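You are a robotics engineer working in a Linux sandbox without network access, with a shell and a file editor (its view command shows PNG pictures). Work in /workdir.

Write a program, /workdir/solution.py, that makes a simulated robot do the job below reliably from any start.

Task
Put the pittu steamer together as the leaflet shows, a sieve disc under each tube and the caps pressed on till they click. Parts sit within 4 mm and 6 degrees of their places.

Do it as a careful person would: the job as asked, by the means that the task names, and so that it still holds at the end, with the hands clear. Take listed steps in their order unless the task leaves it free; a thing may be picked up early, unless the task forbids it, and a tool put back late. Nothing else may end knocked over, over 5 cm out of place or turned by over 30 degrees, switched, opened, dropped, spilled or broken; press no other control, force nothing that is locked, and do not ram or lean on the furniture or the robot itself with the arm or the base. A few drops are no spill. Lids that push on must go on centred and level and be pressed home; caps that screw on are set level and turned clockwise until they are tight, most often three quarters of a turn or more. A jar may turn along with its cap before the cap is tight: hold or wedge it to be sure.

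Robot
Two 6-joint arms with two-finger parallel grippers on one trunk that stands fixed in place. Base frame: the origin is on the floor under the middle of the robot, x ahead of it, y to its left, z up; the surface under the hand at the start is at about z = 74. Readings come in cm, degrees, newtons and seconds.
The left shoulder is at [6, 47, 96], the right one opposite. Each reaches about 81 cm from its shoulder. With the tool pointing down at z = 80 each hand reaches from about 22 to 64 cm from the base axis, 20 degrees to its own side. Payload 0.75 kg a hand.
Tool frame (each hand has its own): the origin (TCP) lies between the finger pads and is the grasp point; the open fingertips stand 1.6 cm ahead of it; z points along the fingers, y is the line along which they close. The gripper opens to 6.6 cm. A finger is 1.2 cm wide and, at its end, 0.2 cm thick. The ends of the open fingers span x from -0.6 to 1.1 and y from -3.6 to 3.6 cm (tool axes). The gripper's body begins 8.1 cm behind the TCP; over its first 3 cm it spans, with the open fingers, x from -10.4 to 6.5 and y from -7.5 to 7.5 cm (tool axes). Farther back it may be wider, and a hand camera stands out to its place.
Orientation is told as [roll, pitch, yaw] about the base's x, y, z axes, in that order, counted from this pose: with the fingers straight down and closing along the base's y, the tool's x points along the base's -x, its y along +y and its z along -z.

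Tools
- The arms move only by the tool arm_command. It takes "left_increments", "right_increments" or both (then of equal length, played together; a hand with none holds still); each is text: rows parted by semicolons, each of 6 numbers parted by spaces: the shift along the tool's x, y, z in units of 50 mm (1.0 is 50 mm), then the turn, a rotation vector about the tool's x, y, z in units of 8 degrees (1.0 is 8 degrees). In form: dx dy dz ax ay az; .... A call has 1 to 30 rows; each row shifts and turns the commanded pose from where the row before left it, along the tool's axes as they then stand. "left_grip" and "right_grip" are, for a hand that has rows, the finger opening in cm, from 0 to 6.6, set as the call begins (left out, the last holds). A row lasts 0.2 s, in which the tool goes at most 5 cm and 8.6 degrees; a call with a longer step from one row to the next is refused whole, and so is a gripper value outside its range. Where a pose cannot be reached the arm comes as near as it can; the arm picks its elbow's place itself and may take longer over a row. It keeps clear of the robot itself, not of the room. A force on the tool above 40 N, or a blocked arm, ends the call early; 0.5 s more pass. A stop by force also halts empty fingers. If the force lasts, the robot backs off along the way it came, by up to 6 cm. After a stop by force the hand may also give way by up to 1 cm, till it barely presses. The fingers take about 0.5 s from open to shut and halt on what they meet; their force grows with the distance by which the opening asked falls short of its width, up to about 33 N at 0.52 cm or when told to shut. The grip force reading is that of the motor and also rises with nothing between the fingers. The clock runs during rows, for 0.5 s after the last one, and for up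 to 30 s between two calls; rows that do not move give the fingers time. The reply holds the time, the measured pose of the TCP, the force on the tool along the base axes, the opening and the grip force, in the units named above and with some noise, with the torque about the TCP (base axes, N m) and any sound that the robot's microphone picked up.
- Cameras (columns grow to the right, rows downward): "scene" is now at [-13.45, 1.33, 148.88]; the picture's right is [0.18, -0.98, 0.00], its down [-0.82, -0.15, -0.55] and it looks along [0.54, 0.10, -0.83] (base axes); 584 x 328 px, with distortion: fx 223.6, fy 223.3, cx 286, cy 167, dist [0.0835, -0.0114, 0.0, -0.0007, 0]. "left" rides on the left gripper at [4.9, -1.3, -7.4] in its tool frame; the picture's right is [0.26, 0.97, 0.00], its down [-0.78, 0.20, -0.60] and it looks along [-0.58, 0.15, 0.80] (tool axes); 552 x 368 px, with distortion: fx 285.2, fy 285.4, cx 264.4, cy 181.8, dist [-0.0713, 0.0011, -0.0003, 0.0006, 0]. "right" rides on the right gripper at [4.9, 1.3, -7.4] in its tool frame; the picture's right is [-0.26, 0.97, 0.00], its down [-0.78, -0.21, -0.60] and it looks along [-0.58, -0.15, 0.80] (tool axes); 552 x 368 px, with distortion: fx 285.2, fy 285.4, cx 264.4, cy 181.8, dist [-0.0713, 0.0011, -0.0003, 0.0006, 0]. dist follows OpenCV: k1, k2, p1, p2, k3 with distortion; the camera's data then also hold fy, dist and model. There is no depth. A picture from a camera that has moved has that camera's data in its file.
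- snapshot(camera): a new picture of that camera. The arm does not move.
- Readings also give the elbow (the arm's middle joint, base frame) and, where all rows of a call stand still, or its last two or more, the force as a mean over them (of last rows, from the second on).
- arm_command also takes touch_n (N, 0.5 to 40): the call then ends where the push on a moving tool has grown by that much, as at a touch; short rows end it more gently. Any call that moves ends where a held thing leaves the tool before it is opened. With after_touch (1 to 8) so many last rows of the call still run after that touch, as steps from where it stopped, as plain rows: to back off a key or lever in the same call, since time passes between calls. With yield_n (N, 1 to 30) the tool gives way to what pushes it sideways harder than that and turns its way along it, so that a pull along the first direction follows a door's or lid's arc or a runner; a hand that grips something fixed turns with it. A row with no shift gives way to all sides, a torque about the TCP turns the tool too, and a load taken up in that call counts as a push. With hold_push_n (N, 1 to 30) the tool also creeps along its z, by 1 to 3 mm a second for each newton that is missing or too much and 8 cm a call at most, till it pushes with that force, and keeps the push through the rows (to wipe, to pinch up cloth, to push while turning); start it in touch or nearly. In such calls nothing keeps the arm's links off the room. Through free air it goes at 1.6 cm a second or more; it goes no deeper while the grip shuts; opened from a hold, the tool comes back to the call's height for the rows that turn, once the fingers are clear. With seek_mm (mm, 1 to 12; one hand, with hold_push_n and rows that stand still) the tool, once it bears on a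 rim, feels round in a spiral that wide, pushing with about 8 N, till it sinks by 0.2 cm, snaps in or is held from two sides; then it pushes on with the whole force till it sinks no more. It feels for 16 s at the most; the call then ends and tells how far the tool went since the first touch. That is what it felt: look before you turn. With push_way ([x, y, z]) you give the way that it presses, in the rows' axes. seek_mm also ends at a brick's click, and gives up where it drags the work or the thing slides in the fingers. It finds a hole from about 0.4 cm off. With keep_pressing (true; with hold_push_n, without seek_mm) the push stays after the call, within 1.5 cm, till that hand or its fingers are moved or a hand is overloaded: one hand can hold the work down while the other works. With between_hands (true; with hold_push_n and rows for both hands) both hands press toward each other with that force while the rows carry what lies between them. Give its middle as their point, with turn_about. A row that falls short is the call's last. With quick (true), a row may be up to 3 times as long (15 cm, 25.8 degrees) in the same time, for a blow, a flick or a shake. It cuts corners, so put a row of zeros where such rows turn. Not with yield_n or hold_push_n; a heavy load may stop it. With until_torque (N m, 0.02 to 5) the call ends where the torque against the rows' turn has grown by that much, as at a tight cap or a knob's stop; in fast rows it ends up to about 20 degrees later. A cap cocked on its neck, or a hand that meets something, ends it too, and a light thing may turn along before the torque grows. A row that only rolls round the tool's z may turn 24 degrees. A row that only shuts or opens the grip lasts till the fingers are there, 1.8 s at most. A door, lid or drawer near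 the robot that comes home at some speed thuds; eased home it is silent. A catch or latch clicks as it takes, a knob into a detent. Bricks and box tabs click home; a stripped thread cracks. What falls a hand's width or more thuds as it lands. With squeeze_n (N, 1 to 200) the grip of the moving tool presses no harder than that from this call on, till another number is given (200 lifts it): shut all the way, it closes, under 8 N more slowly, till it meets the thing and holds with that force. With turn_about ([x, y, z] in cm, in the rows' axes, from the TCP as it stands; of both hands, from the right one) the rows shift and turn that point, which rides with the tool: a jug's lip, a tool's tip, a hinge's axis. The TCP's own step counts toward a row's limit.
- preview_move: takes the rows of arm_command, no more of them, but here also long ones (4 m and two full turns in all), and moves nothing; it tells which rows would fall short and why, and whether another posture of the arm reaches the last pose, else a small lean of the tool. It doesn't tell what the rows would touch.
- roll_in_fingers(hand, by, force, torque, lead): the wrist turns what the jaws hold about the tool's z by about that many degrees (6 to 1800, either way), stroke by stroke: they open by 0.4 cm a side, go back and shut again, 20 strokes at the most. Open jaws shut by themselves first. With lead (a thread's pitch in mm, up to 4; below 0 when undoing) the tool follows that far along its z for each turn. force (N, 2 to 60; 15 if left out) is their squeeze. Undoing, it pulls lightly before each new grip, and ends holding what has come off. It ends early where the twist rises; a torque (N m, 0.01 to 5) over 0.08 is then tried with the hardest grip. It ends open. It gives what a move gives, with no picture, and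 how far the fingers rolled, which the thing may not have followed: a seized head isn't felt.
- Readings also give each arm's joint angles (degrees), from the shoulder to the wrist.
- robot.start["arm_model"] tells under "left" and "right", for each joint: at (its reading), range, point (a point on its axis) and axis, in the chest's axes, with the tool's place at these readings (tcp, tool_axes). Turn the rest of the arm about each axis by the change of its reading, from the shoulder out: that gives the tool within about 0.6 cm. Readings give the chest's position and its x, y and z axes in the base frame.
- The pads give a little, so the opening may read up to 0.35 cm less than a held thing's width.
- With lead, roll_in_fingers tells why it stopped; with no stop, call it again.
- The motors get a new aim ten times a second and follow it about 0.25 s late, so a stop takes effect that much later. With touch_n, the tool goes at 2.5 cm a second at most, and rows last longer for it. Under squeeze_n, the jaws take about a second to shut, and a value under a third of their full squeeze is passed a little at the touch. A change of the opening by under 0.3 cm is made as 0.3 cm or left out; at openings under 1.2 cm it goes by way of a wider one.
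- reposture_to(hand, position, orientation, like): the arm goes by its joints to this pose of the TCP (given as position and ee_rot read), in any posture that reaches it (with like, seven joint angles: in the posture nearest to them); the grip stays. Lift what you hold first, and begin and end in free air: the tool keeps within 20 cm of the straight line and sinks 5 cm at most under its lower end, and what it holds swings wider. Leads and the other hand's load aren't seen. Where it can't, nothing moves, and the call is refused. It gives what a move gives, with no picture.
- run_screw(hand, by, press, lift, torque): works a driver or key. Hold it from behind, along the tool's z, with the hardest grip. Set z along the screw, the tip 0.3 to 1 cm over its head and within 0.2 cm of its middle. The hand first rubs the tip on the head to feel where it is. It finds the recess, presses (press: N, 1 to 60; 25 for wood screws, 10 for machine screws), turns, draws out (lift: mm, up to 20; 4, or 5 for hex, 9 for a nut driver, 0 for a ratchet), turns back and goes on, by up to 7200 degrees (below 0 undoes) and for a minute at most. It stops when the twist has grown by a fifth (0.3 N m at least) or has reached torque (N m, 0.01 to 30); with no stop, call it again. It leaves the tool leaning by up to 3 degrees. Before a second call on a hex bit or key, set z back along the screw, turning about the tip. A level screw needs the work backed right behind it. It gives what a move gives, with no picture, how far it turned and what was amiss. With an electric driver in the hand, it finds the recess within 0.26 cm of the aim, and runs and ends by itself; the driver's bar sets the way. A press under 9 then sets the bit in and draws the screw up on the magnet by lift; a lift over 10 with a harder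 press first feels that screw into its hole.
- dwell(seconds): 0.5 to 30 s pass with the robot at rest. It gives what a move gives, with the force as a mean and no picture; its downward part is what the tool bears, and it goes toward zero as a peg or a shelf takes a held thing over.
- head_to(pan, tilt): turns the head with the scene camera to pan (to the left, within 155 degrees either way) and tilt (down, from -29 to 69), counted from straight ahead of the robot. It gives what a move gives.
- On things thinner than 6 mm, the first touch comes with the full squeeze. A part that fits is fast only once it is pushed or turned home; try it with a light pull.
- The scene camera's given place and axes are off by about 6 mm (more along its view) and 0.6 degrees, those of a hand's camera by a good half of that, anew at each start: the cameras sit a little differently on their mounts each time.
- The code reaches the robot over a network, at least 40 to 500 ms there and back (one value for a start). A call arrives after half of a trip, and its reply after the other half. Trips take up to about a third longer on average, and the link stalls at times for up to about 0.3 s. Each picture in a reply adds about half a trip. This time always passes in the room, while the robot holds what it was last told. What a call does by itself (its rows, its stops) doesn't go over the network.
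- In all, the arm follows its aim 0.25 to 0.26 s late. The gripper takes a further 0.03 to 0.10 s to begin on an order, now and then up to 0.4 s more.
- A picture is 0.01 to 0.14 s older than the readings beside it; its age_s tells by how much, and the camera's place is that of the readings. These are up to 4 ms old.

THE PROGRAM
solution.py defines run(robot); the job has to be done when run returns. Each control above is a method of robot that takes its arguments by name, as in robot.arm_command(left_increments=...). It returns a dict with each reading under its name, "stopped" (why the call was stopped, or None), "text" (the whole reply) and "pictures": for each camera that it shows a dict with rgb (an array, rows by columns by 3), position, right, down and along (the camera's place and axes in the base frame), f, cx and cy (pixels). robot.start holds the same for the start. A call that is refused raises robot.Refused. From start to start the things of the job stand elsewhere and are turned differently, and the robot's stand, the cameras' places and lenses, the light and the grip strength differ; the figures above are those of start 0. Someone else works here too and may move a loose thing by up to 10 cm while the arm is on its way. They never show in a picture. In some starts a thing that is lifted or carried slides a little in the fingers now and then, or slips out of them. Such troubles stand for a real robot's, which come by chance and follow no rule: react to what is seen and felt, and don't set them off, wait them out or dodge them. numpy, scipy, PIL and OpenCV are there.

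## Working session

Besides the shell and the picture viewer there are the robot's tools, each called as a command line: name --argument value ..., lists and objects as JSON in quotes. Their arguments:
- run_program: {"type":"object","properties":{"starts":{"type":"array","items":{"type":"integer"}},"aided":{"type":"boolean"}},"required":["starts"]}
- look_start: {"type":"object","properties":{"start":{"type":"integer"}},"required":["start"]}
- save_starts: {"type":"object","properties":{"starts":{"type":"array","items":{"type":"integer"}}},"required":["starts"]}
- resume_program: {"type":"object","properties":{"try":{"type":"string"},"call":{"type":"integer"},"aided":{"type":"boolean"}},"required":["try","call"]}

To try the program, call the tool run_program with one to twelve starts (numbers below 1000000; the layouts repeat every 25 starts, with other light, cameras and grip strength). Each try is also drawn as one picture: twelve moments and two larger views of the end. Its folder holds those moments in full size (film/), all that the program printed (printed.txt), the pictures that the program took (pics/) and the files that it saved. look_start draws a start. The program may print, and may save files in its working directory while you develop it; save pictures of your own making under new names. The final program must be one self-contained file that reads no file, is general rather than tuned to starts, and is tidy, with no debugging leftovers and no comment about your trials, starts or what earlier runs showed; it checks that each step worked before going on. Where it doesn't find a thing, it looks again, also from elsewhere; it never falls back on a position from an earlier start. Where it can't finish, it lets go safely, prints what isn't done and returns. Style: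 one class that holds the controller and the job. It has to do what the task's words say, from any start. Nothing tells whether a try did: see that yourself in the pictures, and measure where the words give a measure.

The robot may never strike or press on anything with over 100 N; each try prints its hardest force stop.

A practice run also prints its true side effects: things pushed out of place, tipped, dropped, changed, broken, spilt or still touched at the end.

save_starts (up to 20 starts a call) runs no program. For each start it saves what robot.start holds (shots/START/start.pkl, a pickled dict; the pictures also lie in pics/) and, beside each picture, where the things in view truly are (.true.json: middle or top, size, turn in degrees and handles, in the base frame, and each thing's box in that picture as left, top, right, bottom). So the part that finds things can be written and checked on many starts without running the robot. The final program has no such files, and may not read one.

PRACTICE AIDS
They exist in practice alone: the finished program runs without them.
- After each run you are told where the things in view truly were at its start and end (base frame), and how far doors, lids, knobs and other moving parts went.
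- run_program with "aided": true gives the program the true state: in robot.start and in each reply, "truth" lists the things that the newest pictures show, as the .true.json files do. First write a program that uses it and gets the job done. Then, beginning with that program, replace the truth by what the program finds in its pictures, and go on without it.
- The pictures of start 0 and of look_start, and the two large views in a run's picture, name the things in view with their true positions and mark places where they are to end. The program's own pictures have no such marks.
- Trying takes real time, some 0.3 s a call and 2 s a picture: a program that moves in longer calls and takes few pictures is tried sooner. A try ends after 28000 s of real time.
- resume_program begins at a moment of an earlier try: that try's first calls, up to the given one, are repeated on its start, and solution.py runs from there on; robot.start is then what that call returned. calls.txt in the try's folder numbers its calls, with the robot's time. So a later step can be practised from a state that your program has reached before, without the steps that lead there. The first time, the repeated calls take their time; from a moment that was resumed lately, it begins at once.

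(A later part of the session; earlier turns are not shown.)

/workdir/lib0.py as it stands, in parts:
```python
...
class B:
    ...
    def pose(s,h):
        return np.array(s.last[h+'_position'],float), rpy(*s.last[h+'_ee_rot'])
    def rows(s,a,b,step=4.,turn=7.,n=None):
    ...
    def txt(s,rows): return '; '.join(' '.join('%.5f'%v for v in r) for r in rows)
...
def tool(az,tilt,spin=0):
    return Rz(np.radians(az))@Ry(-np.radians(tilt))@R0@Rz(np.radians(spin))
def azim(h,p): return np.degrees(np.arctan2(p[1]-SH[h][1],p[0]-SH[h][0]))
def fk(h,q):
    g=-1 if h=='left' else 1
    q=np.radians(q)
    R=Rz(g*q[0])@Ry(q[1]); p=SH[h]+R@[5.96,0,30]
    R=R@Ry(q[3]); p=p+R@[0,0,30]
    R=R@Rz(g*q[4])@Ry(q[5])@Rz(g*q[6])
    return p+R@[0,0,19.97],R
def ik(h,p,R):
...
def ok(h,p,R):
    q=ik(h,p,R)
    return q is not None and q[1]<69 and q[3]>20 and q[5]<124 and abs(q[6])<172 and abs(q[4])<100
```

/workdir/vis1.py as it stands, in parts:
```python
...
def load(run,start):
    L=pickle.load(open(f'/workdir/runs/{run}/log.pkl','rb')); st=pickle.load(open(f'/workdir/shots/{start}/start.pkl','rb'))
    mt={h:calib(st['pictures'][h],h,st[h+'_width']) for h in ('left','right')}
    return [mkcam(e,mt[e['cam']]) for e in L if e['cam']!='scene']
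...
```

```bash
cd /workdir; for d in $(ls -d runs/* | tail -2); do cat $d/printed.txt | cut -c1-170; done; ls -ld --time-style=full-iso runs/*/printed.txt | tail -2
```

```text
[ 0.8 -1.  -4.1]
0 0 [-1.3  0.6 -0.5] dq [  0.15   2.43  14.29  -0.43 -16.91   0.21] got [-0.11 -0.1   0.25  0.47  0.05 -0.31] [1.1, -0.4, 1.2]
0 1 [ 0.4  0.1 -0.7] dq [ 0.11  0.1  -0.25 -0.47 -0.05  0.31] got [ 0.09  0.21 -0.23 -0.37  0.22  0.36] [-4.1, 4.5, -0.2]
0 2 [-0.4 -0.5  1.4] dq [-0.09 -0.21  0.23  0.37 -0.22 -0.36] got [ 0.1  -0.13 -0.05 -0.09  0.08 -0.05] [6.4, -6.4, 0.8]
0 3 [-0.6 -0.3 -1.2] dq [-0.1   0.13  0.05  0.09 -0.08  0.05] got [ 0.09  0.22 -0.15 -0.06  0.23  0.32] [-0.5, 0.3, 2.1]
1 0 [1.2 0.7 0.9] dq [ 0.36  0.59 -1.66 -0.03  0.77  0.16] got [-0.15 -0.03 -0.1  -0.01  0.04  0.06] [-4.6, 4.3, -1.1]
1 1 [ 0.4 -0.9  0.5] dq [ 0.15  0.03  0.1   0.01 -0.04 -0.06] got [ 0.03 -0.04  0.    0.03 -0.27 -0.18] [0.1, 0.4, 1.8]
1 2 [-1.4  0.7 -1.1] dq [-0.03  0.04 -0.   -0.03  0.27  0.18] got [-0.    0.16 -0.1   0.13  0.55 -0.14] [-1.4, 1.2, 1.2]
1 3 [ 0.6 -0.3  1.7] dq [ 0.   -0.16  0.1  -0.13 -0.55  0.14] got [ 0.01 -0.22  0.08 -0.1  -0.26 -0.04] [5.9, -6.6, 0.2]
2 0 [-0.  -0.6  0.3] dq [-1.03 -0.29  2.04  0.3  -1.35 -1.06] got [ 0.09 -0.06  0.06 -0.11 -0.2   0.05] [5.6, -6.4, -0.3]
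2 1 [-0.7  0.4 -0.5] dq [-0.09  0.06 -0.06  0.11  0.2  -0.05] got [ 0.01 -0.06  0.18  0.03 -0.02 -0.19] [-5.5, 5.4, -0.5]
2 2 [-0.  -0.1 -0.3] dq [-0.01  0.06 -0.18 -0.03  0.02  0.19] got [-0.01  0.03  0.    0.07 -0.04  0.16] [-4.5, 5.0, -0.6]
2 3 [ 0.7 -0.3  2.6] dq [ 0.01 -0.03 -0.   -0.07  0.04 -0.16] got [-0.04 -0.2  -0.16  0.05  0.06 -0.25] [-0.4, -0.4, -2.9]
3 0 [-1.2 -0.5 -1.6] dq [ 2.55 -1.21  1.95 -0.54 -0.44  2.95] got [ 0.16  0.06  0.2  -0.05 -0.16  0.29] [6.4, -5.6, -0.7]
3 1 [ 0.7  1.3 -0.3] dq [-0.16 -0.06 -0.2   0.05  0.16 -0.29] got [-0.21  0.06 -0.06  0.16  0.2  -0.27] [-0.4, -1.0, -2.3]
3 2 [1.1 0.2 1.3] dq [ 0.21 -0.06  0.06 -0.16 -0.2   0.27] got [-0.06 -0.2   0.11 -0.13 -0.31  0.6 ] [5.1, -5.4, 0.5]
3 3 [-0.2 -0.  -2. ] dq [ 0.06  0.2  -0.11  0.13  0.31 -0.6 ] got [ 0.07  0.34 -0.21 -0.15  0.27 -0.25] [-5.2, 6.5, -0.4]
4 0 [ 0.1 -0.  -0.7] dq [-1.37  0.11  0.32  0.4  -0.84 -1.14] got [-0.04  0.06  0.04  0.12 -0.1  -0.09] [1.5, -1.9, 2.5]
4 1 [0.5 0.5 2.3] dq [ 0.04 -0.06 -0.04 -0.12  0.1   0.09] got [-0.04 -0.26 -0.02 -0.11  0.08  0.02] [1.8, -0.4, -2.1]
4 2 [-0.   0.2 -1.4] dq [ 0.04  0.26  0.02  0.11 -0.08 -0.02] got [-0.05  0.12  0.06  0.1  -0.09  0.01] [-1.3, 1.6, 1.8]
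4 3 [ 1.4 -0.7  1.8] dq [ 0.05 -0.12 -0.06 -0.1   0.09 -0.01] got [-0.07  0.11 -0.54  0.07  0.33 -0.39] [1.5, -1.6, -1.9]
5 0 [-0.9 -0.4 -0.7] dq [ 0.74  0.42 -0.33 -0.2   0.01  1.1 ] got [ 0.12  0.03  0.08 -0.06 -0.01  0.36] [-5.1, 6.4, -0.9]
5 1 [-0.3 -0.8 -0.2] dq [-0.12 -0.03 -0.08  0.06  0.01 -0.36] got [ 0.02  0.07 -0.08  0.18  0.   -0.45] [-0.3, -0.9, -3.0]
5 2 [-0.5  0.1  1.5] dq [-0.02 -0.07  0.08 -0.18 -0.    0.45] got [ 0.04 -0.3   0.22 -0.02 -0.12  0.65] [4.0, -4.3, -1.1]
5 3 [-0.1  0.2 -1.4] dq [-0.04  0.3  -0.22  0.02  0.12 -0.65] got [ 0.02  0.1   0.1  -0.08 -0.1  -0.14] [-5.1, 3.8, -0.9]
3 [ 1.  -0.1 -0.2] dq [ 0.07  1.15  4.19 -0.07 -5.14  0.38] got [-0.02  0.04  0.01 -0.14 -0.24  0.24] [1.7, 0.1, 2.1]
2 [-0.2  0.  -0.9] dq [ 0.02  0.4   1.24  0.14 -1.44 -0.24] got [-0.02  0.08  0.04  0.11 -0.02 -0.06] [0.9, -1.0, 2.8]
1 [-0.4  0.3  0.7] dq [ 0.02  0.42  1.13 -0.11 -1.64  0.06] got [ 0.01 -0.07 -0.04 -0.    0.21  0.02] [0.7, -0.2, 2.4]
0 [ 0.  -0.2  0.6] dq [-0.01  0.62  1.12  0.   -1.84 -0.02] got [ 0.02  0.06 -0.22 -0.01  0.27  0.03] [0.7, 0.4, 2.6]
-1 [ 0.  -0.6 -0.9] dq [-0.02  0.54  1.23  0.01 -1.88 -0.03] got [ 0.05  0.2  -0.16 -0.01  0.06  0.07] [0.6, -0.4, 2.3]
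-2 [ 0.  -0.2  0.4] dq [-0.05  0.45  1.1   0.01 -1.65 -0.07] got [ 0.01  0.06 -0.19  0.02  0.23 -0.09] [0.7, -1.0, 1.7]
0 [-0.1  0.5 -1. ] dq [-0.01 -1.3  -1.76 -0.02  2.96  0.09] got [ 0.01 -0.08  0.35 -0.14 -0.37  0.18] [0.4, 1.1, -2.8]
1 [-0.7  1.   1. ] dq [-0.01 -0.46 -1.44  0.14  2.   -0.18] got [-0.01 -0.41  0.5  -0.04 -0.29  0.21] [0.1, -0.1, -2.9]
3 [ 0.3 -1.   1.1] dq [ 0.01 -0.52 -2.91  0.04  3.63 -0.21] got [-0.05  0.14 -0.44  0.3   0.3  -0.54] [0.0, 1.2, -3.2]
[ 0.3 -1.5 32.3] [0.1, -0.8, -2.2]
[ 0.5 -1.6 33.2] [-0.6, -0.3, -1.8]
[ 0.8 -1.8 33.9] [1.0, -1.0, -0.9]
[ 1.4 -1.2 -3.1]
0 0 [-1.5  0.2 -3.1] dq [  0.14   2.13  14.97  -0.33 -17.5    0.18] got [ 0.06  0.2   0.25  0.1  -0.05  0.03] [0.6, 1.0, 2.7]
0 1 [0.  0.6 4.6] dq [-0.06 -0.2  -0.25 -0.1   0.05 -0.03] got [ 0.07 -0.64  0.21 -0.33 -0.07  0.12] [0.1, -1.7, -2.5]
0 2 [ 0.2  0.9 -1.8] dq [-0.07  0.64 -0.21  0.33  0.07 -0.12] got [-0.18  0.2  -0.01  0.25  0.11 -0.28] [-5.0, 3.3, -0.7]
0 3 [ 1.2 -1.1  2.5] dq [ 0.18 -0.2   0.01 -0.25 -0.11  0.28] got [ 0.08 -0.2  -0.09 -0.24 -0.31  0.2 ] [3.9, -3.9, -1.0]
1 0 [-3.1  1.5 -5.2] dq [ 0.37  1.   -1.72  0.16  1.31  0.29] got [ 0.04  0.35  0.33  0.22  0.42 -0.05] [-4.8, 4.0, -0.8]
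1 1 [ 1.  -0.8  1.7] dq [-0.04 -0.35 -0.33 -0.22 -0.42  0.05] got [ 0.07 -0.28  0.23 -0.27 -0.64  0.3 ] [2.4, -2.8, -2.4]
1 2 [ 0.1  1.  -1.9] dq [-0.07  0.28 -0.23  0.27  0.64 -0.3 ] got [-0.09  0.18  0.05 -0.02  0.07  0.13] [-5.1, 3.7, -1.2]
1 3 [ 0.3 -0.4  1.6] dq [ 0.09 -0.18 -0.05  0.02 -0.07 -0.13] got [-0.1  -0.05 -0.22  0.3   0.16 -0.51] [2.1, -0.7, -3.3]
2 0 [0.3 0.4 0.7] dq [-0.93 -0.46  2.33 -0.1  -1.78 -0.59] got [ 0.01  0.08 -0.29 -0.17  0.42  0.39] [4.2, -5.0, -0.1]
2 1 [-0.4  0.2 -0.6] dq [-0.01 -0.08  0.29  0.17 -0.42 -0.39] got [ 0.01  0.08 -0.04  0.03  0.16 -0.2 ] [5.6, -4.8, -1.2]
2 2 [-0.4  0.3 -0.5] dq [-0.01 -0.08  0.04 -0.03 -0.16  0.2 ] got [ 0.   -0.    0.09  0.02  0.01 -0.09] [3.7, -3.7, -2.2]
2 3 [ 0.8 -0.4 -0.2] dq [-0.    0.   -0.09 -0.02 -0.01  0.09] got [-0.05 -0.01  0.09  0.06 -0.38  0.23] [0.3, -0.5, -2.1]
3 0 [-1.8 -2.   0.7] dq [ 2.56 -1.39  1.7  -0.55  0.    2.47] got [ 0.3  -0.13  0.1   0.01 -0.17 -0.09] [4.9, -5.2, -0.6]
3 1 [2.1 2.1 0.7] dq [-0.3   0.13 -0.1  -0.01  0.17  0.09] got [-0.25  0.09 -0.31 -0.25  0.43  0.27] [-4.0, 2.8, 0.6]
3 2 [-1.3 -0.9 -0.4] dq [ 0.25 -0.09  0.31  0.25 -0.43 -0.27] got [ 0.26 -0.02  0.12 -0.24 -0.09  0.18] [6.2, -5.1, -0.5]
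3 3 [2.2 0.7 2.5] dq [-0.26  0.02 -0.12  0.24  0.09 -0.18] got [-0.41 -0.01 -0.47  0.5   0.37 -0.52] [-4.2, 3.1, 0.1]
4 0 [-1.1 -0.4 -3. ] dq [-0.89  0.46  0.58 -0.25 -0.93 -0.87] got [ 0.18  0.15  0.34 -0.17 -0.39 -0.22] [0.4, -0.8, 0.9]
4 1 [ 0.2 -1.9  2.6] dq [-0.18 -0.15 -0.34  0.17  0.39  0.22] got [ 0.15 -0.06 -0.39 -0.02  0.15  0.66] [2.6, -2.5, -1.5]
4 2 [ 0.5  3.4 -4.5] dq [-0.15  0.06  0.39  0.02 -0.15 -0.66] got [-0.38  0.14  0.61  0.19 -0.36 -0.45] [0.6, -0.5, 2.1]
4 3 [0.1 0.3 3.6] dq [ 0.38 -0.14 -0.61 -0.19  0.36  0.45] got [ 0.06 -0.42  0.   -0.24  0.12  0.18] [-0.1, -0.5, -2.1]
5 0 [ 0.6 -1.1 -2. ] dq [ 0.61  0.96 -0.88  0.11  0.22  0.54] got [-0.05  0.53 -0.5   0.26  0.27 -0.26] [-3.2, 4.0, 0.6]
5 1 [ 0.4  0.6 -0.2] dq [ 0.05 -0.53  0.5  -0.26 -0.27  0.26] got [-0.01 -0.08  0.18 -0.21 -0.2  -0.  ] [6.2, -5.3, -0.6]
5 2 [-0.  -0.6 -0.1] dq [ 0.01  0.08 -0.18  0.21  0.2   0.  ] got [ 0.05 -0.04  0.12  0.   -0.27 -0.05] [-5.0, 5.3, -1.3]
5 3 [-0.7  0.1 -0.2] dq [-0.05  0.04 -0.12 -0.    0.27  0.05] got [ 0.06  0.02 -0.02 -0.05  0.2   0.29] [-4.1, 4.1, -0.1]
3 [-2.3 -0.6 -2.7] dq [ 0.18  1.04  4.52 -0.17 -5.66  0.41] got [ 0.23 -0.07  0.63 -0.01 -0.46  0.04] [1.2, 0.3, 2.7]
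2 [ 0.  -0.5 -1.3] dq [-0.23  0.51  0.61  0.01 -1.22 -0.04] got [ 0.09  0.06  0.16 -0.15 -0.33  0.26] [0.4, -0.7, 3.1]
1 [ 0.1 -0.5  1.6] dq [-0.09  0.43  1.    0.15 -1.33 -0.26] got [ 0.09 -0.06 -0.2  -0.15  0.16  0.25] [0.1, -1.5, 1.8]
0 [-0.4  0.1 -0.6] dq [-0.09  0.61  1.28  0.15 -1.8  -0.25] got [-0.04  0.15 -0.17  0.19  0.32  0.08] [0.0, -1.2, 0.5]
-1 [ 0.7 -0.6  0.2] dq [ 0.04  0.44  1.18 -0.19 -1.92 -0.08] got [ 0.01 -0.02  0.03 -0.06 -0.31 -0.24] [0.5, -1.0, 2.5]
-2 [-0.6  0.5 -0.6] dq [-0.01  0.67  0.91  0.06 -1.27  0.24] got [ 0.01 -0.05  0.19 -0.   -0.04  0.02] [0.6, -0.9, 2.8]
0 [ 0.3 -0.7  1.8] dq [-0.01 -1.2  -2.14  0.    3.23 -0.02] got [-0.06 -0.09 -0.18  0.27  0.07  0.23] [0.2, -0.2, -2.8]
1 [-1.5 -0.5  0.7] dq [ 0.06 -0.45 -0.91 -0.27  1.56 -0.23] got [ 0.13 -0.05 -0.07  0.08  0.33  0.1 ] [0.0, 0.6, -2.2]
3 [ 1.   1.1 -0.9] dq [-0.13 -0.88 -2.33 -0.08  3.01 -0.1 ] got [-0.12 -0.04  0.24 -0.14 -0.31 -0.35] [0.0, 0.8, -2.0]
[ 1.3  0.9 30.3] [1.1, -0.8, -1.8]
[ 1.7  0.9 31.2] [0.2, -1.3, -1.8]
[ 1.9  0.8 32. ] [0.2, -0.5, -2.5]
-rw-r--r-- 1 agent agent 4113 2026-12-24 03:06:13.072403019 +0000 runs/007_start0/printed.txt
-rw-r--r-- 1 agent agent 4108 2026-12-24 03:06:12.740403034 +0000 runs/007_start26/printed.txt
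```

```bash
cd /workdir; cat > lib1.py <<'E'
from lib0 import *
J=[0,1,3,4,5,6]
BAND=np.array([.22,.62,0,.42,.05,.08,.25])
class C(B):
    def __init__(s,robot):
        super().__init__(robot)
        s.lag={h:np.zeros(7) for h in ('left','right')}; s.band={h:BAND.copy() for h in ('left','right')}
    def q(s,h): return ik(h,*s.pose(h))
    def play(s,h,Q,lags,still=1,grip=None,**kw):
        q0=s.q(h); b=s.band[h]; cur=fk(h,q0+s.lag[h]); rows=[]
        for q,l in zip(Q,lags):
            nx=fk(h,q+l); rows+=s.rows(cur,nx,n=1); cur=nx
        rows+=[np.zeros(6)]*still
        while rows:
            a={h+'_increments':s.txt(rows[:30])}
            if grip is not None:a[h+'_grip']=grip
            s.last=s.r.arm_command(**a,**kw); rows=rows[30:]
            if s.last['stopped']: break
        q1=s.q(h); lag=lags[-1]; new=np.clip(Q[-1]+lag-q1,-b,b)
        moved=(abs(q1-q0)>.08)&(np.sign(q1-q0)==np.sign(lag))&(abs(lag)>=b*.99); new[moved]=(b*np.sign(lag))[moved]
        s.dbg='dq %s got %s'%((Q[-1]-q0)[J].round(2),(q1-Q[-1])[J].round(2))
        s.lag[h]=new; s.cmd[h]=fk(h,q1+new)
    def mv(s,h,p,R,step=3.,turn=6.,**kw):
        p=np.array(p,float); p0,Ra=s.pose(h); qp=s.q(h); b=s.band[h]
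        rv=Rot.from_matrix(Ra.T@R).as_rotvec()
        n=1+int(np.ceil(max(np.linalg.norm(p-p0)/step,np.degrees(np.linalg.norm(rv))/turn)))
        lag=s.lag[h].copy(); Q=[];L=[]
        for k in range(1,n+1):
            t=k/(n-.7) if k<n else 1
            q=ik(h,p0+(p-p0)*t,Ra@Rot.from_rotvec(rv*t).as_matrix())
            lag=np.clip(lag+(q-qp)*b/.1,-b,b); qp=q; Q.append(q);L.append(lag)
        s.play(h,Q,L,**kw)
        return s.pose(h)[0]-p
    def fine(s,h,p,R,n=4,extra=0,**kw):
        q0=s.q(h); q=ik(h,p,R); b=s.band[h]
        for j in (4,5,6):
            if abs(q[j]-q0[j])<.4: q[j]=q0[j]
        for it in range(2):
            a=fk(h,q)[0]; M=np.array([(fk(h,q+np.eye(7)[j]*.01)[0]-a)/.01 for j in (0,1,3)]).T
            q[[0,1,3]]+=np.linalg.solve(M,p-a)
        q=q+extra
        d=q-q0; small=(abs(d)<.04)&(np.sign(d)!=np.sign(s.lag[h])); d[small]=0
        lag=np.where(abs(d)>1e-9,b*np.sign(d),s.lag[h]); Q=[];L=[]
        if abs(lag-s.lag[h]).max()>.1:
            for t in (.5,1): Q.append(q0); L.append(s.lag[h]+(lag-s.lag[h])*t)
        for k in range(1,n+1): Q.append(q0+d*(1-(1-k/n)**1.7)); L.append(lag)
        s.play(h,Q,L,**kw)
        return s.pose(h)[0]-p
E
cat lib0.py > solution.py; tail -n +2 lib1.py >> solution.py; cat >> solution.py <<'E'
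def run(robot):
    np.set_printoptions(suppress=True,linewidth=200,precision=2)
    b=C(robot); h='left'
    b.mv('right',[30,-35,108],tool(0,0)); b.mv(h,[40,20,105],tool(-30,10))
    rng=np.random.default_rng(0); out=[]
    for k in range(24):
        d=rng.uniform(42,59); a=np.radians(rng.uniform(-50,-35)); P=np.array([6+d*np.cos(a),47+d*np.sin(a),rng.uniform(90,98)]); R=tool(azim(h,P)+rng.uniform(-20,20),15)
        if not ok(h,P+[0,0,6],R): continue
        Z=np.array([0,0,1.]); b.mv(h,P+5*Z+np.r_[rng.normal(size=2)*.3,0],R)
        mode=k%2; E=[]
        nat=ik(h,P,R)-ik(h,P+Z,R); sg=np.sign(nat); sg[0]=np.sign(b.lag[h][0]) or 1; need=np.array([1,1,0,1,0,0,0])*np.clip(1-abs(nat)/.3,0,1)
        for z,m in ((3,.6),(1.6,.3),(.6,.1),(0,0),(-1,0)):
            E.append(b.fine(h,P+z*Z,R,extra=-sg*need*m*mode)*10)
            print(k,mode,z,E[-1].round(1),b.dbg)
        out.append((mode,np.array(E)))
    pickle.dump(out,open('out.pkl','wb'))
E
cat > tmp/d.py <<'E'
import sys,pickle,numpy as np
np.set_printoptions(suppress=True,linewidth=200,precision=2)
for d in sys.argv[1:]:
    o=pickle.load(open(d+'/out.pkl','rb'))
    for m in (0,1):
        E=np.array([e for k,e in o if k==m]); l=np.hypot(E[...,0],E[...,1])
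        print(d,m,len(E),'lat rms',np.sqrt((l**2).mean(0)),'max',l.max(0),'z rms',np.sqrt((E[...,2]**2).mean(0)))
E
```

```text
(no output)
```

run_program --starts '[26]' --aided true

```text
start 26: the program ran to its end; ended at 298 s after 146 calls; force stops 0; side effects: none; picture: runs/008_start26/film.png
truly, at the start (base frame, cm): steamer pot middle [49.0, 14.5, 78.4], turned 90.0 degrees; steamer lid middle [59.5, 35.8, 77.0], turned 103.0 degrees; valve weight middle [34.6, 23.3, 75.2], turned 106.0 degrees; sieve disc middle [28.6, 12.3, 75.2], turned 98.0 degrees; pittu tube middle [64.7, 0.9, 80.2], turned -162.0 degrees; sieve disc middle [58.7, -7.1, 75.2], turned 113.0 degrees; pittu tube middle [58.2, -21.4, 80.2], turned -4.0 degrees; sieve disc middle [48.5, -2.3, 75.2], turned -38.0 degrees; pittu tube middle [67.2, -15.9, 80.2], turned -63.0 degrees; tube cap middle [64.0, 10.1, 75.7], turned -28.0 degrees; tube cap middle [38.3, -2.2, 75.7], turned 57.0 degrees; tube cap middle [37.8, -19.4, 75.7], turned -93.0 degrees; brass cockerel middle [41.0, -27.9, 77.4], turned -90.0 degrees; ribbed stem middle [39.0, -35.0, 76.1], turned 90.0 degrees; bulbous stem middle [39.0, -42.0, 76.8], turned 90.0 degrees; five-armed crown middle [54.1, -36.5, 75.1], turned -90.0 degrees
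truly, at the end (base frame, cm): steamer pot middle [49.0, 14.5, 78.4], turned 90.0 degrees; steamer lid middle [59.5, 35.8, 77.0], turned 103.0 degrees; valve weight middle [34.6, 23.3, 75.2], turned 106.0 degrees; sieve disc middle [28.6, 12.3, 75.2], turned 98.0 degrees; pittu tube middle [64.7, 0.9, 80.2], turned -162.0 degrees; sieve disc middle [58.7, -7.1, 75.2], turned 113.0 degrees; pittu tube middle [58.2, -21.4, 80.2], turned -4.0 degrees; sieve disc middle [48.5, -2.3, 75.2], turned -38.0 degrees; pittu tube middle [67.2, -15.9, 80.2], turned -63.0 degrees; tube cap middle [64.0, 10.1, 75.7], turned -28.0 degrees; tube cap middle [38.3, -2.2, 75.7], turned 57.0 degrees; tube cap middle [37.8, -19.4, 75.7], turned -93.0 degrees; ribbed stem middle [39.0, -35.0, 76.1], turned 90.0 degrees; bulbous stem middle [39.0, -42.0, 76.8], turned 90.0 degrees; brass cockerel middle [41.0, -27.9, 77.4], turned -90.0 degrees; leaflet middle [84.8, 4.7, 87.3], turned -95.0 degrees
09  0.13 -0.25  0.04  0.25 -0.03]
19 1 0.6 [1.9 0.4 2.9] dq [ 0.29  0.08  1.99  0.   -2.09  0.  ] got [-0.14  0.13 -0.64  0.2   0.38 -0.13]
19 1 0 [-1.1 -0.3 -3.5] dq [ 0.18  0.02  1.63  0.   -1.46  0.  ] got [ 0.09 -0.07  0.79  0.03 -0.71  0.05]
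19 1 -1 [-1.1 -0.9  2.7] dq [-0.08  0.29  0.76  0.   -1.06  0.  ] got [ 0.09 -0.24 -0.08  0.15  0.16 -0.3 ]
20 0 3 [-0.6  0.9  2.6] dq [-0.34 -0.29  3.98  0.   -3.5  -0.73] got [-0.02 -0.12 -0.36 -0.03  0.7  -0.23]
20 0 1.6 [ 0.3  0.7 -0.6] dq [ 0.    0.52  2.49  0.   -3.23  0.  ] got [-0.06 -0.08  0.24 -0.03 -0.25  0.01]
20 0 0.6 [-0.1 -0.1  0.8] dq [ 0.08  0.43  1.19  0.   -1.53  0.  ] got [ 0.01 -0.02 -0.14  0.02  0.16 -0.09]
20 0 0 [ 0.1 -0.3 -0.9] dq [ 0.    0.26  0.96  0.   -1.22  0.  ] got [ 0.05  0.05  0.12 -0.15 -0.25  0.14]
20 0 -1 [-0.4 -0.7 -1.2] dq [-0.18  0.4   1.19  0.42 -1.51  0.  ] got [ 0.1   0.22 -0.12 -0.03  0.11  0.06]
21 1 3 [4.3 3.1 1. ] dq [-0.47  0.1   3.59  0.   -3.56 -0.55] got [ 0.02  0.04 -0.25  0.15  0.1  -0.37]
21 1 1.6 [ 3.5  2.4 -0.2] dq [ 0.24  0.44  2.11  0.   -2.43  0.  ] got [-0.09  0.28 -0.49 -0.11  0.38 -0.1 ]
21 1 0.6 [-0.5  0.6 -0.6] dq [ 0.33  0.14  1.69  0.   -2.    0.  ] got [ 0.13  0.02  0.03 -0.11  0.19  0.03]
21 1 0 [-0.6  0.4 -1.2] dq [-0.11  0.26  0.65  0.4  -1.15  0.  ] got [-0.06 -0.02  0.24  0.23 -0.08 -0.  ]
21 1 -1 [ 1.2 -0.4  2.7] dq [-0.    0.53  0.82  0.   -1.48  0.  ] got [-0.08 -0.03 -0.46  0.05  0.32  0.05]
22 0 3 [1.  1.  0.6] dq [ 0.18  0.    3.5   0.   -3.53  0.  ] got [-0.07 -0.19  0.3  -0.22 -0.39  0.21]
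22 0 1.6 [ 0.1  0.5 -0.2] dq [ 0.15  0.68  1.61  0.   -1.99  0.  ] got [-0.03  0.03 -0.03 -0.05  0.1   0.1 ]
22 0 0.6 [ 0.  -0.2  0.9] dq [ 0.05  0.38  1.27  0.   -1.75 -0.43] got [ 0.01  0.13 -0.44  0.02  0.5  -0.02]
22 0 0 [-0.3 -1.3 -0.1] dq [ 0.    0.14  1.15  0.   -1.48  0.  ] got [ 0.06  0.15 -0.25  0.15  0.1  -0.12]
22 0 -1 [-0.7 -1.3 -0.2] dq [-0.11  0.34  1.35  0.   -1.7   0.  ] got [ 0.1   0.03 -0.    0.15 -0.12 -0.5 ]
23 1 3 [3.3 4.8 1. ] dq [-0.04 -0.95  4.82  0.   -3.96  0.  ] got [ 0.06  0.12  0.1  -0.05  0.19  0.31]
23 1 1.6 [1.5 0.6 2.2] dq [ 0.25  0.    2.58  0.   -2.86  0.  ] got [ 0.2  -0.11  0.17 -0.13 -0.37  0.34]
23 1 0.6 [0.6 0.9 2.3] dq [ 0.04  0.34  1.56  0.   -1.46  0.  ] got [-0.02  0.15 -0.66  0.07  0.77 -0.07]
23 1 0 [ 1.5 -0.6  0.3] dq [ 0.09  0.    1.63  0.   -1.84  0.  ] got [-0.08  0.31 -0.59  0.07  0.19  0.03]
23 1 -1 [-0.5  0.8 -2. ] dq [ 0.05 -0.08  2.1   0.   -1.93  0.  ] got [ 0.01 -0.    0.35 -0.09 -0.14  0.05]
```

```bash
cd /workdir; d=$(ls -d runs/* | tail -1); python3 tmp/d.py $d; sed -n 1,20p $d/printed.txt
```

```text
runs/008_start26 0 12 lat rms [1.5  1.08 1.09 1.02 1.06] max [2.68 1.61 1.75 1.75 2.2 ] z rms [1.66 1.9  1.52 1.19 1.25]
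runs/008_start26 1 12 lat rms [5.77 3.39 1.34 0.91 1.09] max [6.91 4.4  2.26 1.59 1.51] z rms [1.42 1.4  2.   1.55 2.24]
0 0 3 [-0.1  1.1  0.9] dq [-0.23  1.07  1.66  0.51 -3.02 -0.41] got [-0.11 -0.2   0.15  0.08  0.09 -0.34]
0 0 1.6 [ 1.6  0.  -0.4] dq [ 0.13  0.96  1.36  0.   -2.35  0.  ] got [-0.11  0.09 -0.03 -0.03 -0.31  0.01]
0 0 0.6 [-1.   1.4  0. ] dq [ 0.15  0.52  1.01  0.   -1.28  0.  ] got [-0.12 -0.25  0.41  0.25 -0.02 -0.16]
0 0 0 [-1.  -0.4 -2.1] dq [ 0.06  0.64  0.16  0.   -0.92  0.  ] got [ 0.09  0.32 -0.19  0.01  0.31 -0.05]
0 0 -1 [ 1.4 -1.7  1.6] dq [-0.06  0.36  1.06  0.   -1.85  0.  ] got [ 0.04  0.09 -0.42 -0.03 -0.04 -0.01]
1 1 3 [-2.8 -4.2  0.4] dq [ 0.18  1.19  2.32  0.   -3.53  0.  ] got [ 0.02  0.12 -0.26 -0.19  0.2   0.25]
1 1 1.6 [-1.1 -2.4 -0.1] dq [-0.28  0.36  2.21  0.   -2.61  0.  ] got [-0.06 -0.02  0.08  0.08 -0.29 -0.04]
1 1 0.6 [-0.4 -0.1 -1.4] dq [-0.2   0.43  1.2   0.   -1.4   0.  ] got [-0.14  0.21 -0.13  0.23  0.24 -0.18]
1 1 0 [-0.5 -0.2 -0.3] dq [-0.06  0.06  0.86  0.   -1.24  0.  ] got [ 0.09  0.1  -0.14 -0.09  0.27  0.14]
1 1 -1 [ 0.7 -0.7  0.2] dq [-0.08  0.4   1.3   0.   -1.92  0.  ] got [ 0.03 -0.01  0.03 -0.09 -0.32 -0.16]
2 0 3 [-0.6 -0.6 -2.7] dq [-0.11  0.15  3.6   0.   -3.79 -0.48] got [ 0.07  0.15  0.23  0.04 -0.24  0.19]
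2 0 1.6 [ 0.8 -1.   4.3] dq [-0.07 -0.12  2.39  0.   -2.41  0.  ] got [-0.03  0.09 -0.93  0.08  0.58 -0.29]
2 0 0.6 [ 0.   0.7 -2. ] dq [ 0.    0.    2.64  0.   -2.41  0.  ] got [-0.03 -0.03  0.48 -0.01 -0.38 -0.21]
2 0 0 [0.5 1.  0.1] dq [ 0.05  0.17  0.48  0.   -0.69  0.  ] got [-0.05 -0.19  0.31 -0.16 -0.24  0.01]
2 0 -1 [-0.1  0.4 -0.8] dq [-0.06  0.43  1.2   0.53 -1.5   0.  ] got [ 0.05  0.07  0.   -0.22  0.09  0.07]
3 1 3 [-3.7 -5.7  1.2] dq [ 0.91  2.11  1.03 -0.41 -2.99  0.  ] got [ 0.17  0.11 -0.39  0.12  0.22  0.1 ]
3 1 1.6 [-2.7 -2.7 -0.2] dq [-0.45  0.88  1.78  0.   -2.58  0.  ] got [ 0.26  0.11 -0.19 -0.32  0.3  -0.09]
3 1 0.6 [-0.5 -0.6 -1. ] dq [-0.48  0.65  1.11  0.48 -1.97  0.  ] got [-0.02 -0.02  0.27  0.08 -0.45 -0.01]
3 1 0 [ 0.3  0.7 -0.8] dq [-0.08  0.5   0.25  0.   -0.55 -0.51] got [-0.12  0.08  0.02  0.09  0.03  0.29]
3 1 -1 [ 0.6 -0.5  2.2] dq [ 0.14  0.77  0.79  0.   -1.68 -0.5 ] got [-0.01  0.03 -0.56 -0.06  0.73  0.4 ]
```

```bash
cd /workdir; ls; ls runs; cat lib0.py; cat lib1.py
```

```text
kin.py
lib0.py
lib1.py
mont.py
pics
runs
shots
solution.py
start0
tmp
vis0.py
vis1.py
002_start1
004_start0
005_start0
006_start0
007_start0
007_start26
008_start26
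import numpy as np, cv2, pickle, time, json
from scipy.spatial.transform import Rotation as Rot
R0=np.diag([-1.,1,-1])
def rpy(r,p,y): return Rot.from_euler('xyz',[r,p,y],degrees=True).as_matrix()@R0
class B:
    def __init__(s,robot):
        s.r=robot; s.last=robot.start; s.log=[]
        s.cmd={h:s.pose(h) for h in ('left','right')}
    def pose(s,h):
        return np.array(s.last[h+'_position'],float), rpy(*s.last[h+'_ee_rot'])
    def rows(s,a,b,step=4.,turn=7.,n=None):
        (p0,Ra),(p1,Rb)=a,b
        rv=Rot.from_matrix(Ra.T@Rb).as_rotvec()
        if n is None: n=max(1,int(np.ceil(max(np.linalg.norm(p1-p0)/step,np.degrees(np.linalg.norm(rv))/turn))))
        out=[]
        for i in range(n):
            Ri=Ra@Rot.from_rotvec(rv*i/n).as_matrix()
            out.append(np.r_[Ri.T@(p1-p0)/n/5,np.degrees(rv)/n/8])
        return out
    def txt(s,rows): return '; '.join(' '.join('%.5f'%v for v in r) for r in rows)
    def go(s,h,p,R,grip=None,step=4.,turn=7.,still=0,**kw):
        p=np.array(p,float)
        rows=s.rows(s.cmd[h],(p,R),step,turn)+[np.zeros(6)]*still
        while rows:
            a={h+'_increments':s.txt(rows[:30])}
            if grip is not None:a[h+'_grip']=grip
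            t=time.time()
            s.last=s.r.arm_command(**a,**kw); rows=rows[30:]
        s.cmd[h]=(p,R)
        q,Q=s.pose(h)
        print('go',h,p.round(2),'err',(q-p).round(2),np.degrees(Rot.from_matrix(Q@R.T).as_rotvec()).round(1),'F',s.last[h+'_ft_force'],'w',s.last[h+'_width'],'stop',s.last['stopped'],'t',s.last['t'],'pics',list(s.last.get('pictures',{})),'%.1f'%(time.time()-t))
        return s.last
    def snap(s,c,name=None):
        t=time.time()
        r=s.r.snapshot(camera=c)
        p=r['pictures'][c]
        s.log.append(dict(name=name,cam=c,pic=dict(p),read={k:v for k,v in s.last.items() if k!='pictures'},snap={k:v for k,v in r.items() if k!='pictures'}))
        if name: cv2.imwrite(name+'.png',np.ascontiguousarray(p['rgb'][...,::-1]))
        print('snap',c,name,'%.1f'%(time.time()-t))
        return p
    def save(s): pickle.dump(s.log,open('log.pkl','wb'))
SH={'left':np.array([6,47,96.]),'right':np.array([6,-47,96.])}
def Rz(a): c,s=np.cos(a),np.sin(a); return np.array([[c,-s,0],[s,c,0],[0,0,1]])
def Ry(a): c,s=np.cos(a),np.sin(a); return np.array([[c,0,s],[0,1,0],[-s,0,c]])
def tool(az,tilt,spin=0):
    return Rz(np.radians(az))@Ry(-np.radians(tilt))@R0@Rz(np.radians(spin))
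def azim(h,p): return np.degrees(np.arctan2(p[1]-SH[h][1],p[0]-SH[h][0]))
def fk(h,q):
    g=-1 if h=='left' else 1
    q=np.radians(q)
    R=Rz(g*q[0])@Ry(q[1]); p=SH[h]+R@[5.96,0,30]
    R=R@Ry(q[3]); p=p+R@[0,0,30]
    R=R@Rz(g*q[4])@Ry(q[5])@Rz(g*q[6])
    return p+R@[0,0,19.97],R
def ik(h,p,R):
    g=-1 if h=='left' else 1
    w=np.asarray(p)-19.97*R[:,2]-SH[h]
    a=np.arctan2(w[1],w[0]); r=np.hypot(w[0],w[1]); d=np.hypot(r,w[2]); L=np.hypot(5.96,30); o=np.arctan2(5.96,30)
    c=(d*d-L*L-900)/(60*L)
    if abs(c)>=1: return None
    e=np.arccos(c); q2=np.arctan2(r,w[2])-np.arctan2(30*np.sin(e),L+30*np.cos(e))-o; q4=e+o
    M=(Rz(a)@Ry(q2+q4)).T@R
    q6=np.arccos(np.clip(M[2,2],-1,1)); q5=np.arctan2(M[1,2],M[0,2]); q7=np.arctan2(M[2,1],-M[2,0])
    return np.degrees([g*a,q2,0,q4,g*q5,q6,g*q7])
def ok(h,p,R):
    q=ik(h,p,R)
    return q is not None and q[1]<69 and q[3]>20 and q[5]<124 and abs(q[6])<172 and abs(q[4])<100
from lib0 import *
J=[0,1,3,4,5,6]
BAND=np.array([.22,.62,0,.42,.05,.08,.25])
class C(B):
    def __init__(s,robot):
        super().__init__(robot)
        s.lag={h:np.zeros(7) for h in ('left','right')}; s.band={h:BAND.copy() for h in ('left','right')}
    def q(s,h): return ik(h,*s.pose(h))
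    def play(s,h,Q,lags,still=1,grip=None,**kw):
        q0=s.q(h); b=s.band[h]; cur=fk(h,q0+s.lag[h]); rows=[]
        for q,l in zip(Q,lags):
            nx=fk(h,q+l); rows+=s.rows(cur,nx,n=1); cur=nx
        rows+=[np.zeros(6)]*still
        while rows:
            a={h+'_increments':s.txt(rows[:30])}
            if grip is not None:a[h+'_grip']=grip
            s.last=s.r.arm_command(**a,**kw); rows=rows[30:]
            if s.last['stopped']: break
        q1=s.q(h); lag=lags[-1]; new=np.clip(Q[-1]+lag-q1,-b,b)
        moved=(abs(q1-q0)>.08)&(np.sign(q1-q0)==np.sign(lag))&(abs(lag)>=b*.99); new[moved]=(b*np.sign(lag))[moved]
        s.dbg='dq %s got %s'%((Q[-1]-q0)[J].round(2),(q1-Q[-1])[J].round(2))
        s.lag[h]=new; s.cmd[h]=fk(h,q1+new)
    def mv(s,h,p,R,step=3.,turn=6.,**kw):
        p=np.array(p,float); p0,Ra=s.pose(h); qp=s.q(h); b=s.band[h]
        rv=Rot.from_matrix(Ra.T@R).as_rotvec()
        n=1+int(np.ceil(max(np.linalg.norm(p-p0)/step,np.degrees(np.linalg.norm(rv))/turn)))
        lag=s.lag[h].copy(); Q=[];L=[]
        for k in range(1,n+1):
            t=k/(n-.7) if k<n else 1
            q=ik(h,p0+(p-p0)*t,Ra@Rot.from_rotvec(rv*t).as_matrix())
            lag=np.clip(lag+(q-qp)*b/.1,-b,b); qp=q; Q.append(q);L.append(lag)
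        s.play(h,Q,L,**kw)
        return s.pose(h)[0]-p
    def fine(s,h,p,R,n=4,extra=0,**kw):
        q0=s.q(h); q=ik(h,p,R); b=s.band[h]
        for j in (4,5,6):
            if abs(q[j]-q0[j])<.4: q[j]=q0[j]
        for it in range(2):
            a=fk(h,q)[0]; M=np.array([(fk(h,q+np.eye(7)[j]*.01)[0]-a)/.01 for j in (0,1,3)]).T
            q[[0,1,3]]+=np.linalg.solve(M,p-a)
        q=q+extra
        d=q-q0; small=(abs(d)<.04)&(np.sign(d)!=np.sign(s.lag[h])); d[small]=0
        lag=np.where(abs(d)>1e-9,b*np.sign(d),s.lag[h]); Q=[];L=[]
        if abs(lag-s.lag[h]).max()>.1:
            for t in (.5,1): Q.append(q0); L.append(s.lag[h]+(lag-s.lag[h])*t)
        for k in range(1,n+1): Q.append(q0+d*(1-(1-k/n)**1.7)); L.append(lag)
        s.play(h,Q,L,**kw)
        return s.pose(h)[0]-p
```

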